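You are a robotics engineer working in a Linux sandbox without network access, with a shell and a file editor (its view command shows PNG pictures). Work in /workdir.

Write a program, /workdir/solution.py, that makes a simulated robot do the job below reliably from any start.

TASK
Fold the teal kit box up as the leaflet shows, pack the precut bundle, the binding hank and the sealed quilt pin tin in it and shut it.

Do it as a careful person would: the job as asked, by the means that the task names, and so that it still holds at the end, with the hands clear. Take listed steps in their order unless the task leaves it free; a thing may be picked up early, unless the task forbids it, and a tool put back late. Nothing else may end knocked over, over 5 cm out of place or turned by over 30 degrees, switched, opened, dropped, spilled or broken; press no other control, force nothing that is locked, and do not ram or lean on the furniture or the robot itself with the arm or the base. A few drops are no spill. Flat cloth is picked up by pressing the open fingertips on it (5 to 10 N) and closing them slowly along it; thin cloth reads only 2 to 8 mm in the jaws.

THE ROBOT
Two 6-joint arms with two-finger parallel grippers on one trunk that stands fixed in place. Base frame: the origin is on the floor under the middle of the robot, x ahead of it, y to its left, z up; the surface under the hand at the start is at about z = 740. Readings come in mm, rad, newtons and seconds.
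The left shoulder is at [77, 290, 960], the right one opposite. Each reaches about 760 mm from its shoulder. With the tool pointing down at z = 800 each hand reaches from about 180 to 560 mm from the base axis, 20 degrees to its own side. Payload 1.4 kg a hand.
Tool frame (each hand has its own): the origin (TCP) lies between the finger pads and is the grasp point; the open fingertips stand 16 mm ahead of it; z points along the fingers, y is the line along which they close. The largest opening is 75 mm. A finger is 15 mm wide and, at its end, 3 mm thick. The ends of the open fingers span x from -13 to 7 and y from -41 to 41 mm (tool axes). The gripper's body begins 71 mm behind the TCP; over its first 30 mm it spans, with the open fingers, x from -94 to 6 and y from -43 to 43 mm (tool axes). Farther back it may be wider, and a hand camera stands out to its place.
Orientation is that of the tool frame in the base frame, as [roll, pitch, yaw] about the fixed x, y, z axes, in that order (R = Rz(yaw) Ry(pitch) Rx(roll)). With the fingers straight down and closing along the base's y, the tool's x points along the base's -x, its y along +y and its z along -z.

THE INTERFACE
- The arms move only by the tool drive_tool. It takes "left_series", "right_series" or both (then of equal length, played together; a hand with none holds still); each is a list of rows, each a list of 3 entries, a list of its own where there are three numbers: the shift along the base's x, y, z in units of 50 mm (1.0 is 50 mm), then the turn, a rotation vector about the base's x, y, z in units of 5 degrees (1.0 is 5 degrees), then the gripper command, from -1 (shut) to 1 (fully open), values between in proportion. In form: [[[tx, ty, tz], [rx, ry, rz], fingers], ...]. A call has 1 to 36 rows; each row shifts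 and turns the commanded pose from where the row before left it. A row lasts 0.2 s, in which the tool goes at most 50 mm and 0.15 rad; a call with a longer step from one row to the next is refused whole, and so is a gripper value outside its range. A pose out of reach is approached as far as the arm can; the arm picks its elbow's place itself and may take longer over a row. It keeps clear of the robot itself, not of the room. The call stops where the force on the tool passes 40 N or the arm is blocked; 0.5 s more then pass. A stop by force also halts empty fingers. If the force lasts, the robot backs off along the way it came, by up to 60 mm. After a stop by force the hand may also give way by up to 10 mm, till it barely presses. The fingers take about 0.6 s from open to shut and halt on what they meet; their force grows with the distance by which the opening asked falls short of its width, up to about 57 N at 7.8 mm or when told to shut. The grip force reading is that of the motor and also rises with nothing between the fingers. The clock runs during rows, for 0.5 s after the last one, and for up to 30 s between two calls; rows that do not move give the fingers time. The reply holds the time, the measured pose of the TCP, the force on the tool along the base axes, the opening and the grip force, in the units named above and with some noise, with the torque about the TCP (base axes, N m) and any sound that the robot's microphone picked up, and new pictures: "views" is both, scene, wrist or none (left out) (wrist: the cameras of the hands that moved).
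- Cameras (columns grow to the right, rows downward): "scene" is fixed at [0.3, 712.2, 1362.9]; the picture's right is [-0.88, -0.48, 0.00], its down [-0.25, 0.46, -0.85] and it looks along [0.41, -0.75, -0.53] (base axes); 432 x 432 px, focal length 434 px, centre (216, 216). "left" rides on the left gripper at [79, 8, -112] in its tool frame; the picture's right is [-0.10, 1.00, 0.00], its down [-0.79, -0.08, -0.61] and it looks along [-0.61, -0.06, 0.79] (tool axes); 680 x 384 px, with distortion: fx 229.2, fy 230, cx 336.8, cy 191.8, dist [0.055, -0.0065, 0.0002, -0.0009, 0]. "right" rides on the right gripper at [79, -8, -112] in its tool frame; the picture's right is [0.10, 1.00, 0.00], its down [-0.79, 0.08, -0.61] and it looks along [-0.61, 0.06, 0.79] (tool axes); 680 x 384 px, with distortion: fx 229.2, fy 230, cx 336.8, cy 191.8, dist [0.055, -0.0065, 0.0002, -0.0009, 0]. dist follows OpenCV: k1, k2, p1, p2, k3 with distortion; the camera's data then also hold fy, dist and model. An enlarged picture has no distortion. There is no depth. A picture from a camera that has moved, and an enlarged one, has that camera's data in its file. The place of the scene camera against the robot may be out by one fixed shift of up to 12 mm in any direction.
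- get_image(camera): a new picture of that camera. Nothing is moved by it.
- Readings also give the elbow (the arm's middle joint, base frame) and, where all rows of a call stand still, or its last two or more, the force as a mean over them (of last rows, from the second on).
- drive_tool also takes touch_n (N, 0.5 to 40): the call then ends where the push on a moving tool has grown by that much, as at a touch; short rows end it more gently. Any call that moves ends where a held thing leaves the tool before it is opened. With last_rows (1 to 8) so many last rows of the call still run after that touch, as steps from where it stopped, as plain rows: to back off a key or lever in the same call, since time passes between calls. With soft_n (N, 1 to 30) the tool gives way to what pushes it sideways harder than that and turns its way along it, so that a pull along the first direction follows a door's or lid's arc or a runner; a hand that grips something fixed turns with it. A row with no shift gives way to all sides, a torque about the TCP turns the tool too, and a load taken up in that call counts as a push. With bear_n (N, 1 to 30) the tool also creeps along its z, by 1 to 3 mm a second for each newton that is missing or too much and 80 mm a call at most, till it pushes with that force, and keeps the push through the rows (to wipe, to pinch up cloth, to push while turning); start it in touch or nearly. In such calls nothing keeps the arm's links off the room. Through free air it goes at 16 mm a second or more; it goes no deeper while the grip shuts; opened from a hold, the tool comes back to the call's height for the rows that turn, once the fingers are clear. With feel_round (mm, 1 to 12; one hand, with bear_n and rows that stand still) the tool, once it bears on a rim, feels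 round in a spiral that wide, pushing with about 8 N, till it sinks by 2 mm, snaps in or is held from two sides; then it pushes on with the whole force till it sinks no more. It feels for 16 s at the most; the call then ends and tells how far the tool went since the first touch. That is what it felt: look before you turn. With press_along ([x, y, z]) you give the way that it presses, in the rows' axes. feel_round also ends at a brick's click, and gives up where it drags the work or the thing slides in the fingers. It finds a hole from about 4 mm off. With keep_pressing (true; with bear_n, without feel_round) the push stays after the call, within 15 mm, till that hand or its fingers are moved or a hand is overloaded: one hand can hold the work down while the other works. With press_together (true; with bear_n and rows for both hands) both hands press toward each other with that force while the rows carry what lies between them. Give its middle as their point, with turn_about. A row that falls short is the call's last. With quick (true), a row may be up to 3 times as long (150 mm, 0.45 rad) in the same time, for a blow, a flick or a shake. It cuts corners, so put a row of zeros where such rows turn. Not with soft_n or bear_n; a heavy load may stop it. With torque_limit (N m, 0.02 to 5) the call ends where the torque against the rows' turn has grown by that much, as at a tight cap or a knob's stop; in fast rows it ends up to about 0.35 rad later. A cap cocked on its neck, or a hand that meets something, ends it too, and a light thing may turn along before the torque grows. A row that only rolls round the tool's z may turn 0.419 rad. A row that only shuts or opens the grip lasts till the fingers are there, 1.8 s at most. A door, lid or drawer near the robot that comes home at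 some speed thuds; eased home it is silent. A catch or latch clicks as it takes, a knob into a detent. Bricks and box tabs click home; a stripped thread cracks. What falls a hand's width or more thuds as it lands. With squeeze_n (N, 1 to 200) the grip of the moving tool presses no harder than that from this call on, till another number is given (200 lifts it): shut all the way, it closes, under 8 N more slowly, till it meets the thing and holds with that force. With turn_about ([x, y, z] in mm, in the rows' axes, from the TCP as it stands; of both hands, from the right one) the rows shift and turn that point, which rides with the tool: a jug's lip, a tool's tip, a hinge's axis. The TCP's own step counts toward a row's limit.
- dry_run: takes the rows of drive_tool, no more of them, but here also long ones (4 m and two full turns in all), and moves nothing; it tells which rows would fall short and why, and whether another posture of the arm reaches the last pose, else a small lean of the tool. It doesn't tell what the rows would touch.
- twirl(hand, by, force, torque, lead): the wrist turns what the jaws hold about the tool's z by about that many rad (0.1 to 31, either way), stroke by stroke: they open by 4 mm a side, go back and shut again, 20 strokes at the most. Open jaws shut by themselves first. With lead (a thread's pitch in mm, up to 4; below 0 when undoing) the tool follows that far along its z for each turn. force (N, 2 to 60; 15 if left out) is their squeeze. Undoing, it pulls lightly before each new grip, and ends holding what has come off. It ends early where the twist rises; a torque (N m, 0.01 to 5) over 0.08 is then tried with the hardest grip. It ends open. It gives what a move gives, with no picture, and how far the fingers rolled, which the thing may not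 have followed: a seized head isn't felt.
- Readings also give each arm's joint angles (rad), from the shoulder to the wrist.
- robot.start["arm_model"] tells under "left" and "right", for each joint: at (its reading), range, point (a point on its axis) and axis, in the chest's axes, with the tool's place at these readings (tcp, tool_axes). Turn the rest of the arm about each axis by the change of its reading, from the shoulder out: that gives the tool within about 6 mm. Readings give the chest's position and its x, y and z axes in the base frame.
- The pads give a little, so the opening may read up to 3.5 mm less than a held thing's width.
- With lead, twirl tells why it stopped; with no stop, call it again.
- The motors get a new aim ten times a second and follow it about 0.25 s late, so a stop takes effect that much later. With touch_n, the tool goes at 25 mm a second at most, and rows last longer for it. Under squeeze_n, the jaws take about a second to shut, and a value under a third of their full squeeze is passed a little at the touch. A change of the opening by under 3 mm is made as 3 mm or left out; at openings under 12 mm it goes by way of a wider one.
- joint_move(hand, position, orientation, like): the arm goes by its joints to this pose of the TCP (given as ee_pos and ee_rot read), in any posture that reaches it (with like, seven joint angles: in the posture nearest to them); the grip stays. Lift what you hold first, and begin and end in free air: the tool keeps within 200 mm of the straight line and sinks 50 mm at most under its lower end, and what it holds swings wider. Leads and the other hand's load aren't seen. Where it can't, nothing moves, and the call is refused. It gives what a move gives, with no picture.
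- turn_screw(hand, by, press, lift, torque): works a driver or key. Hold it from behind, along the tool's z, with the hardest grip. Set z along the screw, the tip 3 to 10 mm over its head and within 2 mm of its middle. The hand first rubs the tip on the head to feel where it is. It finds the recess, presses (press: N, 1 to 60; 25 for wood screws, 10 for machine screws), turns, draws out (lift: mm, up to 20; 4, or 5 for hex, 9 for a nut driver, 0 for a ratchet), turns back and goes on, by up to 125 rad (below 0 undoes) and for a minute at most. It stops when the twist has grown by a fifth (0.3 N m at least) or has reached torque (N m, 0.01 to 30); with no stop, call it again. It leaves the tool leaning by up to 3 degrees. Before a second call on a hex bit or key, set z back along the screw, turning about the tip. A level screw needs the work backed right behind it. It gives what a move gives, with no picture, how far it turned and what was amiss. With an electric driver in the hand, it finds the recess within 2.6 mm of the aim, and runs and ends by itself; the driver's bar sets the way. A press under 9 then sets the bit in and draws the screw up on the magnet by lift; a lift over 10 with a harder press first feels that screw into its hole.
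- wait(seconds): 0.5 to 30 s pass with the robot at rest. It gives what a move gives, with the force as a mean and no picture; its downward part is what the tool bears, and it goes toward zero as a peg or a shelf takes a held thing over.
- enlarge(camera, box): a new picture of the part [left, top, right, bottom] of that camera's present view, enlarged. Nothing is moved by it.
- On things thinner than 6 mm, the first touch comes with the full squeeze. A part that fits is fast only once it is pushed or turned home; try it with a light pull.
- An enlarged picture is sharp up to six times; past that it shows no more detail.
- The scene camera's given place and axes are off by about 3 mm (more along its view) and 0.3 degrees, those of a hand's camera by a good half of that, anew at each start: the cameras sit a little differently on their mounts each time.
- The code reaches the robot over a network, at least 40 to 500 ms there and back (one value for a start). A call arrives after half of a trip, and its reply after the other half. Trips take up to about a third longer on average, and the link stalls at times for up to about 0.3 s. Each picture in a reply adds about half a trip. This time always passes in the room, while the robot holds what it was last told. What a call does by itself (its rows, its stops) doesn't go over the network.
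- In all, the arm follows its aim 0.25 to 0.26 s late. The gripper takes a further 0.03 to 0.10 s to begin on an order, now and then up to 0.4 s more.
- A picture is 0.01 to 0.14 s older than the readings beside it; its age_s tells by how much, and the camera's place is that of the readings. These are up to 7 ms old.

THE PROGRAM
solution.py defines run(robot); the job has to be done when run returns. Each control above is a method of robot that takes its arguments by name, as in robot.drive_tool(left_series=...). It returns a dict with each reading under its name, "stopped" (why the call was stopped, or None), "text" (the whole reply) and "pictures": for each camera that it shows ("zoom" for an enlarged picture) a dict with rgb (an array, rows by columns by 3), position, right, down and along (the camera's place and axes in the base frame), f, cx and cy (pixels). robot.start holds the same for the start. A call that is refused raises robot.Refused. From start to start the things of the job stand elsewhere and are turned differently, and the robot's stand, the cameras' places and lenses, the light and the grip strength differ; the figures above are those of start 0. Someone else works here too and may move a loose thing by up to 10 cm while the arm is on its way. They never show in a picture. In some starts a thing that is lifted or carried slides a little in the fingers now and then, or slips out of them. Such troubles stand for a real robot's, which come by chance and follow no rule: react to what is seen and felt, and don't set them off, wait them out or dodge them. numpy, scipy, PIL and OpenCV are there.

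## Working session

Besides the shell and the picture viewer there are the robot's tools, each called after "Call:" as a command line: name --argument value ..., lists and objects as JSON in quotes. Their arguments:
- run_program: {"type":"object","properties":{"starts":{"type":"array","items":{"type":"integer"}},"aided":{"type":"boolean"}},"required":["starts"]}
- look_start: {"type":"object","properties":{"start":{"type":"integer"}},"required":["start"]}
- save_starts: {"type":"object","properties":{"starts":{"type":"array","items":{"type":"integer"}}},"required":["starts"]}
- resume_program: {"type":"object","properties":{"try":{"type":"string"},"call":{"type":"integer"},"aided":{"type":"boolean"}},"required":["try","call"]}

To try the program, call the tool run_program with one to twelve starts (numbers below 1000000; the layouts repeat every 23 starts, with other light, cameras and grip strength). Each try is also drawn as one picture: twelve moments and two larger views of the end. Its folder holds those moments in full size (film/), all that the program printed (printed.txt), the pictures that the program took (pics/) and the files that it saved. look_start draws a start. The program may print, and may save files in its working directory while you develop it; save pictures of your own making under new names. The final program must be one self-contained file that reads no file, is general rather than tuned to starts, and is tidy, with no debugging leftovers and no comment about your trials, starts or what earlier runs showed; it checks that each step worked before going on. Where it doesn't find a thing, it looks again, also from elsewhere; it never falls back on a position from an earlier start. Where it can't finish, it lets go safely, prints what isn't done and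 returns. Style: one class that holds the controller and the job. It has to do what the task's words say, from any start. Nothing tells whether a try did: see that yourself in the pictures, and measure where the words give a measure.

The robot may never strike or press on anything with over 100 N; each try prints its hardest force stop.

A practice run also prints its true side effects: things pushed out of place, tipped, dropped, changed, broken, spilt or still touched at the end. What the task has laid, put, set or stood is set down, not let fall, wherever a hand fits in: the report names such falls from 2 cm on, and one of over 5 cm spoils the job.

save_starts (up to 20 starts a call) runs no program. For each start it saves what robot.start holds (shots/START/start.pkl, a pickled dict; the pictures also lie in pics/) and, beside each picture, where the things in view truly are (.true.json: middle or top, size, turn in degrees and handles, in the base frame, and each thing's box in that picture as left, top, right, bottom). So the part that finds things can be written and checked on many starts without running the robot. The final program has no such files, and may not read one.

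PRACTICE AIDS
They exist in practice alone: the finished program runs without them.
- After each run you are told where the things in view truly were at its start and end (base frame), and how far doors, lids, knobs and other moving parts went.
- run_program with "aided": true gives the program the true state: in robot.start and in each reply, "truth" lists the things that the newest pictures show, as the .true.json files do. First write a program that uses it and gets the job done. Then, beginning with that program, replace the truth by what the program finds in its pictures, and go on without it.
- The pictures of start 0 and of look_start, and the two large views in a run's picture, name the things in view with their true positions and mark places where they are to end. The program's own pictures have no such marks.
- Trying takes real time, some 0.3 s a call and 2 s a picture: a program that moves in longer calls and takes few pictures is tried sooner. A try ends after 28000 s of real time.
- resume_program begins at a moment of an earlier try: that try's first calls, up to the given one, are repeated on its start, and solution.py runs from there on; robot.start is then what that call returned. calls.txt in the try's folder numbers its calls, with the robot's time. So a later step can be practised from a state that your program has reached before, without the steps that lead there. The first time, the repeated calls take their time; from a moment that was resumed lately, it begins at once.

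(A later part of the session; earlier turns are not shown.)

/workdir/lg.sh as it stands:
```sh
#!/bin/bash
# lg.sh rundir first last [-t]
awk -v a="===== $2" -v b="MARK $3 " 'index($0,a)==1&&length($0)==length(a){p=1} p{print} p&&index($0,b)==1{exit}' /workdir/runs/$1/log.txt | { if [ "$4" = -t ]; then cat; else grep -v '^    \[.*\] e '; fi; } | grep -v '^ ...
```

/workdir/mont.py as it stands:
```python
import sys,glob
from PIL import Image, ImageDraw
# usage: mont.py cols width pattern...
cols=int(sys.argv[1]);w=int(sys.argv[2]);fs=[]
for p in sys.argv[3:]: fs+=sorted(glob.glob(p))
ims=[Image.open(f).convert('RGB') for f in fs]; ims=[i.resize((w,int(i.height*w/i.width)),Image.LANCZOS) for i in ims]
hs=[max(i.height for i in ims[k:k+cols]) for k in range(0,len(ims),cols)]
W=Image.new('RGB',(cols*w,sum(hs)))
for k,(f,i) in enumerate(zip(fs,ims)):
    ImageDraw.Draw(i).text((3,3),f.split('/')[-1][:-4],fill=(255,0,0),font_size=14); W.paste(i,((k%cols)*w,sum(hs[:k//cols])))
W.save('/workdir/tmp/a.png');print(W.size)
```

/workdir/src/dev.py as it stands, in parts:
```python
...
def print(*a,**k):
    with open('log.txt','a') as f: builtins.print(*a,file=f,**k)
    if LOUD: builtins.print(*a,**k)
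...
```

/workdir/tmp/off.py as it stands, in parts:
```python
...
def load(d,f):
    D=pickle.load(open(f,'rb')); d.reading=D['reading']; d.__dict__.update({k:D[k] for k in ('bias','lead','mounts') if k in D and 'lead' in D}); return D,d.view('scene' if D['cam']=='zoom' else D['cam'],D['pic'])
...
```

```bash
cd /workdir; for s in 7 16; do echo "#### $s"; W=130 ./lg.sh 079_start$s carry front; done
```

```text
#### 7
===== carry
width 2.9
carried l p=[-52.4 239.8 78.8] err=[-0.3 -0.9 0.2] F=[0 0 0] w=2.5
 [389 -3 -47] 14 back=-1 lid=-2 tuck=-4 lfe=-2 lo=0 rfe=9?
look [439 -33.4 -34.2] [49 -37.4 13.8] 
oracle [390 4 -48] 6 back=1 lid=0 tuck=-1 lfe=-1? lo=-1 rfe=1 rt=1
width 2.2
carried l p=[-53.2 241.4 76.4] err=[-1.1 0.8 -2.2] F=[0 0 0] w=2.2
 [434 -26 -36] 13 tuck=-2 lo=0 ro=3
look [448.6 -21.5 -39.7] [15.6 -0.5 -2.7] 
oracle [433 -21 -37] 6 front=1 tuck=-1 lfe=0 lo=-1 ro=0?
===== walls
lifted l p=[-53.1 101.4 252.4] err=[-3.1 -1.7 -3.3] F=[-0 -0.8 0.6] w=40.0
 [421 -38 -37] 49 front=48 back=10 lid=7 lo=1
lifted l p=[-54.4 89.2 179.5] err=[-3.2 -3.7 -4 ] F=[0 -1.4 0.4] w=40.0
 [434 -22 -37] front=16 back=73 lid=9 tuck=0
look [439.6 -23.5 -37.5] [5.6 -2.5 -0.5] front=15/16 back=25/26 lid=0/-0 tuck=-1/0
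oracle [434 -21 -37] back=26 lid=-0 ri=1
===== back
look [442.2 -21.3 -37.2] [7.2 -0.3 -0.2] 
over l p=[-65.2 11.8 17.9] err=[-24.2 5.4 3 ] F=[-0 -2.2 -17.3] w=0.0
 [435 -36 -47] back=161 lid=-22 lbe=-78 lw=1
look [442 -37.5 -47.6] [7 -1.5 -0.6] back=91/92 lid=-5/-7 lbe=-29/-31 lw=2/1 rbe=-31/0
oracle [435 -36 -47] back=92 lid=-7 lbe=-31
===== front
look [444.9 -40.2 -47.8] [9.9 -4.2 -0.8] front=16/16 rbe=-31/-40
oracle [435 -36 -47] rbe=-40
under r p=[29.3 -109.8 3.1] err=[1.3 -2.8 -1 ] F=[0.1 1 0 ] w=0.0
 [436 -36 -47] front=22
over r p=[28.5 -26.3 19.6] err=[2.2 -8.1 -1.4] F=[-0 0.4 -1 ] w=0.0
 [436 -36 -47] front=32
look [442 -37.4 -47.3] [6 -1.4 -0.3] front=31/32 lfe=-9/0 rfe=-9/1
oracle [436 -36 -47] front=32
#### 16
===== carry
width 2.6
carried l p=[-54.3 223.6 79.8] err=[-2.1 -17 1.2] F=[0 0 0] w=2.7
 [381 -5 -47] 13 front=2 back=0 lid=-2 tuck=-7 rfe=9
look [443.5 -23.7 -34.2] [51.5 -35.7 13.8] 
oracle [392 12 -48] 7 front=1 lid=1 tuck=-1 lo=-1? rfe=1 rt=1 ri=1
width 2.2
carried l p=[-52.8 239.5 77.1] err=[-0.7 -1.1 -1.4] F=[0 0 0] w=2.2
 [431 -18 -37] 13 lid=-1 tuck=-3 rfe=0 ro=3 rt=2?
look [442.9 -22.8 -36.1] [10.9 -12.8 2.9] 
oracle [432 -10 -39] 6 back=2 lid=1 tuck=-1 rfe=1? ro=-0 rt=1?
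===== walls
lifted l p=[-51 101.9 254.5] err=[-0.3 0.9 -0.3] F=[-0 -0.7 0.5] w=39.7
 [420 -25 -39] 48 front=48 back=10 lid=7 lo=2 ro=2
lifted l p=[-54.3 88.6 179.2] err=[-0.9 -1.7 -2.6] F=[-0 -1.3 0.4] w=39.7
 [434 -9 -39] front=16 back=72 lid=10 tuck=0 lo=1 ro=1
look [435 -14.5 -39.5] [0 -6.5 -0.5] front=13/16 back=26/26 lid=1/-0 tuck=-2/0
oracle [435 -8 -39] back=26 lid=-0
===== back
look [439.4 -17 -39.1] [4.4 -9 -0.1] 
over l p=[-64.1 11.2 14.6] err=[-23.2 4.4 0.3] F=[0 -2.1 -16 ] w=0.0
 [434 -23 -49] back=160 lid=-23 lbe=-75 lw=-1
look [438.6 -29.2 -48.9] [4.6 -6.2 0.1] back=89/88 lid=-7/-7 lbe=-30/-30 lw=0/-1 rbe=-35/0
oracle [434 -23 -49] back=88 lid=-7 lbe=-30 ro=0
===== front
look [440.4 -29.7 -49.2] [6.4 -6.7 -0.2] front=12/16
oracle [434 -23 -49] rbe=-37
under r p=[28.3 -114.9 3.8] err=[0.3 -8 -0.3] F=[0.1 1 0 ] w=0.0
 [434 -23 -49] front=21
over r p=[26.7 -30.2 17.4] err=[-0.2 -22.3 -11.3] F=[0 1.2 -2.7] w=0.0
 [434 -23 -49] front=32
look [435 -27.5 -49.1] [1 -4.5 -0.1] front=33/34 lfe=-9/0 rfe=-9/1
oracle [434 -23 -49] front=34
```

```bash
cd /workdir && echo "#### 21"; W=130 ./lg.sh 079_start21 carry carry | head -20; echo "#### 10"; W=130 ./lg.sh 079_start10 front rside | head -40; echo "#### 0"; W=130 ./lg.sh 079_start0 front rside
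```

```text
#### 21
===== carry
width 2.8
carried l p=[-55 224.8 79 ] err=[-2.9 -15.9 0.4] F=[0 0 0] w=2.8
 [373 -8 -49] 14 front=2 lid=-2 tuck=-8 lo=0 rfe=9?
look [431.1 -36.4 -35.6] [47.1 -43.4 14.4] 
oracle [384 7 -50] 7 front=2 back=1 lid=1 tuck=-1 lo=-1 rfe=1 rt=1
width 2.3
carried l p=[-51.7 240.6 78.1] err=[0.4 -0.1 -0.5] F=[0 0 0] w=2.3
 [437 -28 -36] 13 lid=-0 tuck=-3 ro=2 rt=2?
look [434.4 -10.5 -33.1] [-2.6 12.5 4.9] 
oracle [437 -23 -38] 6 lid=1 tuck=-1 ro=0
width 2.3
carried l p=[-52.3 238.6 78.5] err=[-0.2 -2 -0.1] F=[0 0 0] w=2.3
 [436 -35 -37] 14 back=-3 lid=-1 tuck=0 lo=0
look [434.5 -45.9 -38.4] [0.5 -4.9 0.6] 
oracle [434 -41 -39] 4 back=3 lid=3 lfe=1 lo=-1
 print('=====',n); S[n](); d.mark(n); done.append(f'{n}@{d.calls}')
 ~~~~^^
 return dict(cal=cal,rock=d.rock_blank,carry=lambda:d.carry_blank(vec(456,-25,-32)),walls=d.start_walls,back=d.finish_back_wall,fr
 ~~~~~~~~~~~~~^^^^^^^^^^^^^^^^^^
#### 10
===== front
look [446.1 -37.7 -47.4] [10.1 0.3 -0.4] front=16/16 rbe=-45/-40
oracle [436 -38 -47] rbe=-40
under r p=[26.3 -111.5 1.7] err=[-1.6 -4.5 -2.3] F=[0.1 1 0 ] w=0.0
 [437 -38 -47] front=21
over r p=[32.2 -17.2 27.2] err=[16.8 -3.9 -2.8] F=[0 3.7 -8.2] w=0.0
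 [437 -38 -47] front=150 lfe=-42 rfe=-38
look [445.9 -27.2 -47.8] [9.9 12.8 -0.8] front=72/69
oracle [436 -40 -47] front=69 lfe=-14 rfe=-14
===== turned
width 2.7
shifted l p=[-47.4 -72.1 27.4] err=[-2.4 -1.8 -4 ] F=[1.8 0 -12 ] w=2.7
 [447 30 -90] front=69 back=89 rfe=-13
look [453.3 31.6 -89.9] [6.3 1.6 0.1] back=90/89 lid=-9/-7 rfe=-1/-13 rbe=-42/-40
oracle [447 30 -90] 
===== rears
over r p=[49.8 45.4 32.5] err=[-1.3 -5.1 0.6] F=[-0.1 0.4 -0 ] w=0.0
 [449 33 -88] 3 front=70 back=64 lfe=-12 rbe=-30
over r p=[53.3 -60.2 31.3] err=[0.1 -3.2 -3.2] F=[-0 -0.2 -0.1] w=0.0
 [449 32 -88] 1 front=69 back=73 lbe=-31? rbe=-31
look [452.9 32.9 -87.8] [3.9 0.9 0.2] back=74/73 lid=-7/-7 rfe=88/-12 rbe=86/-31
oracle [449 32 -88] 1 
===== rside
 print('=====',n); S[n](); d.mark(n); done.append(f'{n}@{d.calls}')
 ~~~~^^
 turned=turned,rears=lambda:ears('right'),rside=lambda:side('right'),swap=lambda:(swap('right'),d.inspect('left',box=(3,3,2),doubt
 ~~~~^^^^^^^^^
 if d.fold['back']<88: d.right_back_wall(h); d.fold['back']=91
 ~~~~~~~~~~~~~~~~~^^^
 self.approach(side, way[0], 45)
 self.travel(hand, aim._replace(tip=aim.tip - way * aim.axes[:, 2]))
 goal, other = self.reach(hand, aim), OTHER[hand]
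 ~~~~~~~~~~^^^^^^^^^^^
 raise Setback(f'the {hand} hand does not reach {aim.tip.round()}')
<run_path>.Setback: the right hand does not reach [571 -87 795]

#### 0
===== front
look [443 -42.3 -45.4] [11 -4.3 -0.4] front=14/16
oracle [432 -38 -45] rbe=-42
under r p=[28.7 -110.6 3.8] err=[0.7 -3.7 -0.2] F=[0.1 1 0 ] w=0.0
 [432 -38 -45] front=20
over r p=[30 -16.2 28.9] err=[13.6 -0.5 3.9] F=[-0 4 -8.9] w=0.0
 [432 -38 -45] front=152 lfe=-47 rfe=-42
look [442.8 -41.1 -45.7] [10.8 -3.1 -1.7] front=69/84 lfe=-9/-22 rfe=-9/-19
oracle [432 -38 -44] front=84 lfe=-22 rfe=-19?
===== turned
width 2.7
shifted l p=[-45.9 -60.9 29.7] err=[-0.9 1.2 -3.6] F=[1.8 -0 -12 ] w=2.7
 [444 18 -89] front=84 back=91
look [454.3 10.6 -89.6] [10.3 -7.4 -0.6] back=88/91 lid=-6/-10 rfe=-19/-19 rbe=-52/-42
oracle [444 18 -89] 
===== rears
over r p=[77.4 65.2 34.4] err=[34.4 27.7 -6 ] F=[-0 0.2 0 ] w=0.0
 [448 30 -84] 2 front=86 back=93 rbe=52
over r p=[53.8 -56 30.2] err=[1.6 -4.7 -3 ] F=[-0 -0.2 -0 ] w=0.0
 [439 22 -90] front=85 back=94 lo=1 rbe=18
look [455.1 13.8 -90.2] [16.1 -8.2 -0.2] back=95/94 lid=-11/-10 rfe=82/-20 rbe=88/18
oracle [439 22 -90] 
===== rside
down r p=[199.9 0.6 5.4] err=[-2.1 -2.3 -0.7] F=[-1 -0 0] w=0.0
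 [442 33 -90] back=86 lt=1 li=1? ro=4 rt=4 ri=4
up r p=[126.8 5.3 73.3] err=[1.4 1.4 -0.4] F=[-2.6 0 0 ] w=72.2
 [442 33 -90] 1 front=92 back=74 ro=8 rt=67 ri=13
low r p=[116.4 18.4 20.7] err=[29 0.4 -0.6] F=[-0.5 -0 -0.5] w=31.1
 [446 43 -86] back=79 rbe=13 ro=0 rt=91 ri=9
pinch r p=[126 17.3 22.7] err=[33 -0.7 -1.3] F=[0 0 2.5] w=3.4
 [446 44 -87] back=81 rbe=12 rt=94 ri=4
width 3.4 4.8 8.4
press [-2.4, -7.2, 12.3] r p=[129.1 17.2 17 ] err=[34.6 -0.8 0.2] F=[-0 1.8 -6 ] w=5.0
 [446 44 -87] front=92 ri=4
press [-6.7, -6.2, 19.7] r p=[128.9 16 11.9] err=[34.4 -2 -0.7] F=[-0 3.6 -12 ] w=5.0
 [446 44 -87] ri=5
press [-10.3, -6.3, 28.5] r p=[130.5 15.4 9.2] err=[36 -2.6 0.8] F=[0 5.4 -18 ] w=5.0
 [446 44 -87] rt=94 ri=6
press [-10.9, -8.0, 30.0] r p=[130.1 14.5 6.8] err=[35.6 -3.5 2.6] F=[-0 7.2 -24 ] w=5.0
 [446 44 -87] 
press [-6.6, -7.3, 10.3] r p=[119.1 15.2 8.4] err=[24.6 -2.8 -7 ] F=[-0 2.4 -8 ] w=30.4
 [446 44 -87] rt=90
press [-6.4, -2.2, 22.2] r p=[120.1 14.4 7.1] err=[25.6 -3.6 -2.7] F=[-0 4.8 -16 ] w=30.5
 [446 44 -87] 
end [446 44 -87] lbe=-35 ro=4 rt=76
```

```bash
cd /workdir && W=130 ./lg.sh 076_start19 front rears | cut -c1-120; echo; W=100 ./lg.sh 079_start10 rears rears -t | head -24; ls runs/079_start10/p*.png | tail -12 | xargs -n1 basename | tr '\n' ' '
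```

```text
===== front
look [464.1 -31.5 -39.3] [7.1 0.5 -0.3] front=10/12
oracle [457 -32 -39] rbe=-41
under r p=[28.7 -110.3 2.2] err=[0.7 -3.3 -1.8] F=[0.1 1 0 ] w=0.0
 [457 -32 -39] front=14
over r p=[31.3 -19.6 27.3] err=[11.9 -9.8 -9.2] F=[0 4 -8.8] w=0.0
 [457 -32 -39] front=149 lfe=-36 rfe=-36
look [462 -31.5 -39.2] [5 0.5 -0.2] front=73/82 lfe=-9/-18 rfe=-9/-18
oracle [457 -32 -39] front=82 lfe=-18 rfe=-18?
===== turned
width 2.8
shifted l p=[-49 -60.8 31.2] err=[-4 2.4 -2 ] F=[1.8 0 -12 ] w=2.8
 [448 0 -90] front=81 back=91
look [453.6 0.4 -89.3] [5.6 0.4 0.7] back=89/91 lid=-6/-8 rfe=-18/-18 rbe=-45/-41
oracle [448 0 -90] 
===== rears
over r p=[52.1 47.5 31.4] err=[-0.5 -3 -0.7] F=[-0.1 0.3 0 ] w=0.0
 [449 0 -90] back=82 rbe=167
over r p=[54.8 -50 29.7] err=[1.6 -1.6 -3.5] F=[-0.2 -1.1 -0.2] w=0.0
 [449 0 -90] rfe=168 rbe=91
look [454.5 0.6 -89.4] [5.5 1.6 0.6] back=81/82 lid=-8/-8 rfe=88/89 rbe=88/91
oracle [449 -1 -90] rfe=89

===== rears
 [127 104 30] e [3.5 -2.3 -9.3] F0.3+0.0 [0 0 0] [-37 -86 27]
 [134 86 30] e [1.3 -1.4 -2.7] F0.3+-0.3 [-0 -0 4] [-37 -86 27]
 [137 70 30] e [-0.4 -3.3 -1.1] F0.3+-0.3 [-1 -1 5] [-37 -86 27]
 [138 56 31] e [-0.9 -4.7 -2.3] F0.3+-0.3 [-1 -1 5] [-37 -86 27]
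 [134 41 31] e [-1.2 -5.4 0.3] F0.5+-0.3 [-1 -1 6] [-37 -86 27]
 [125 29 31] e [-2.5 -2.3 1.7] F0.8+-0.5 [-2 -0 5] [-37 -86 27]
 [113 21 31] e [-2.7 -4.8 -0.1] F1.0+-0.7 [-2 -0 4] [-37 -86 27]
 [99 17 31] e [-3.4 -2 2.5] F1.3+-0.9 [-2 1 4] [-37 -86 27]
 [84 18 31] e [-2.6 -3 -0.4] F1.5+-1.1 [-2 1 4] [-37 -86 27]
 [71 24 31] e [-2.1 1.3 5 ] F1.7+-1.3 [-2 3 5] [-37 -86 27]
 [60 34 31] e [1.9 2.5 4.2] F2.0+-1.6 [-1 4 3] [-37 -85 27]
 [54 48 31] e [-3.9 -2.2 1.8] F2.2+-1.8 [-3 3 1] [-38 -84 27]
over r p=[49.8 45.4 32.5] err=[-1.3 -5.1 0.6] F=[-0.1 0.4 -0 ] w=0.0
 [449 33 -88] 3 front=70 back=64 lfe=-12 rbe=-30
 [135 -83 23] e [0.8 4.4 2.3] F0.3+0.0 [0 0 0] [-37 -84 27]
 [138 -72 28] e [-0.8 2.2 0.8] F0.3+-0.3 [-0 0 -0] [-38 -84 27]
 [137 -60 32] e [-0.5 2.2 0.7] F0.4+-0.3 [0 0 -0] [-38 -84 27]
 [132 -50 36] e [0.1 2.3 0.7] F0.6+-0.3 [0 0 0] [-38 -84 27]
 [124 -40 40] e [-1 -1.9 0.2] F0.8+-0.5 [0 -0 0] [-38 -84 27]
 [114 -34 43] e [-1.8 1.4 2.6] F1.0+-0.5 [1 1 0] [-38 -84 27]
 [102 -30 44] e [-1.2 -0.7 0.4] F1.2+-0.9 [1 1 -0] [-38 -84 27]
 [90 -30 44] e [-0.8 -2.1 -0.8] F1.4+-1.1 [1 1 -0] [-38 -84 27]
 [78 -33 43] e [-1.1 -1.1 1.2] F1.6+-1.3 [0 2 0] [-38 -84 27]
p056_scene.png p057_zoom.png p058_zoom.png p059_right.png p060_scene.png p061_zoom.png p062_right.png p063_scene.png p064_zoom.png p065_zoom.png p066_right.png p067_scene.png 
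```

```bash
cd /workdir && python3 mont.py 3 420 runs/079_start10/p061_zoom.png runs/079_start10/p064_zoom.png runs/079_start10/p065_zoom.png runs/079_start10/p059_right.png runs/079_start10/p062_right.png runs/079_start10/p066_right.png
```

```text
(1260, 657)
```

View /workdir/tmp/a.png

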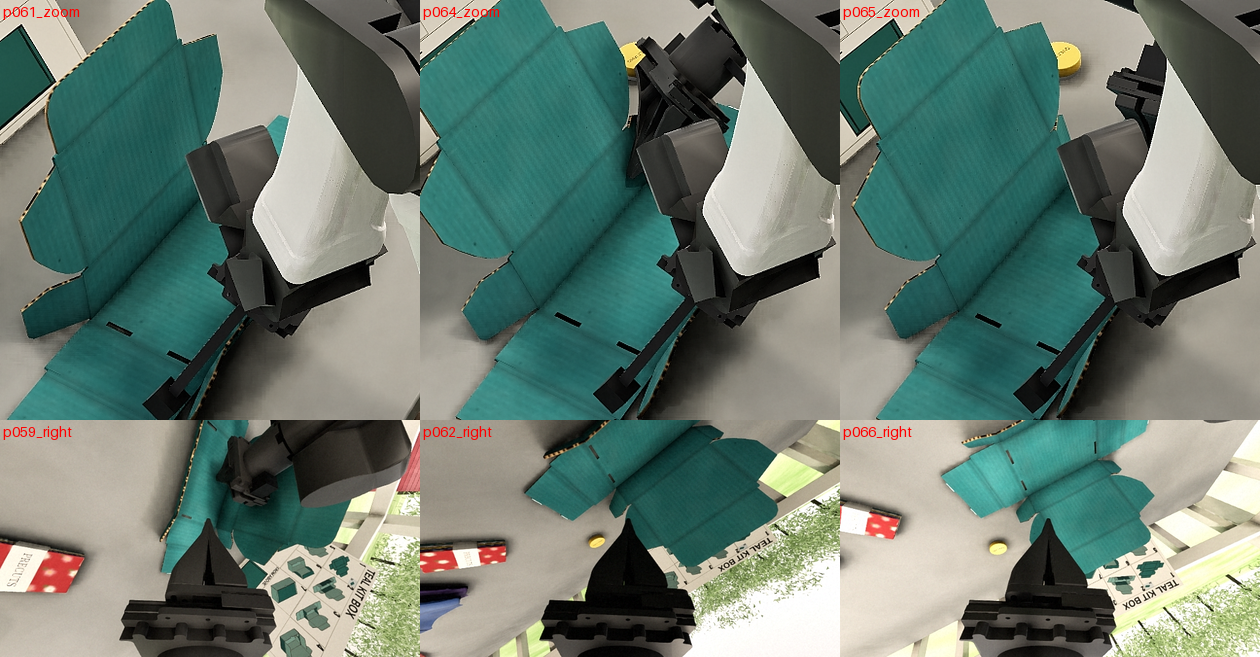

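```bash
cd /workdir; cat tmp/off.py; python3 - <<'EOF'
import glob,pickle,collections
exec(open('/workdir/tmp/off.py').read())
for r in ('076_start19','079_start0'):
    out=[]
    for f in sorted(glob.glob(f'/workdir/runs/{r}/p*_[lr]*.pkl')):
        D=pickle.load(open(f,'rb'))
        if D['tfold'].get('back',0)>50: out.append(f.split('/')[-1][:-4])
    print(r,out)
EOF
```

```text
import sys,glob,pickle,base64
src=''.join(open(f).read() for f in sorted(glob.glob('/workdir/src/[a-d]_*.py')))
exec(src)
np.set_printoptions(precision=1,suppress=True,linewidth=200)
class Fake:
    start=pickle.load(open('/workdir/shots/19/start.pkl','rb'))
def fresh(state=None):
    d=KitBoxPacker(Fake()); d.log=print
    if state: d.__dict__.update(pickle.loads(base64.b64decode(open(state).read())))
    return d
from PIL import Image
def load(d,f):
    D=pickle.load(open(f,'rb')); d.reading=D['reading']; d.__dict__.update({k:D[k] for k in ('bias','lead','mounts') if k in D and 'lead' in D}); return D,d.view('scene' if D['cam']=='zoom' else D['cam'],D['pic'])
def overlay(d,v,box,folds,k=1):
    im=cv2.resize(v.rgb,None,fx=k,fy=k); A,S=d.placed_panels(box,folds); h=cv2.resize(v.hidden,None,fx=k,fy=k)>0; im[h]=im[h]*.6+vec(60,0,60)
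    for p,a,s,z in zip(PANELS.values(),A,S,d.faces_seen(v,A,S)):
        u,dep=project(v,p.outline@a[:,:2].T+s+z*a[:,2])
        if dep.min()>15: cv2.polylines(im,[np.round(((u+.5)*k-.5)*8).astype('i4')],True,(255,255,0),1,cv2.LINE_AA,3)
    for u in d.match_rim(v,A,S,3)[2]: cv2.circle(im,tuple(np.round((u+.5)*k-.5).astype(int).tolist()),1,(255,0,0),-1)
    return im
def sheet(ims,cols=2,w=None):
    if w: ims=[cv2.resize(i,(w,i.shape[0]*w//i.shape[1]),interpolation=cv2.INTER_AREA) for i in ims]
    H=max(i.shape[0] for i in ims); ims=[np.pad(i,((0,H-i.shape[0]),(0,0),(0,0))) for i in ims]
    while len(ims)%cols: ims.append(ims[0]*0)
    Image.fromarray(np.vstack([np.hstack(ims[i:i+cols]) for i in range(0,len(ims),cols)])).save('/workdir/tmp/a.png')
076_start19 ['p050_left', 'p052_right', 'p056_right', 'p059_right', 'p063_right', 'p077_right', 'p079_left', 'p083_left', 'p096_left', 'p104_left', 'p115_right', 'p126_left', 'p127_right']
079_start0 ['p047_left', 'p049_right', 'p053_right', 'p056_right', 'p060_right', 'p073_right', 'p075_left', 'p079_left', 'p094_left', 'p102_left']
```

```bash
cd /workdir && python3 mont.py 2 680 runs/076_start19/p056_right.png runs/076_start19/p063_right.png runs/076_start19/p083_left.png runs/076_start19/p115_right.png runs/079_start0/p053_right.png runs/079_start0/p079_left.png
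```

```text
(1360, 1152)
```

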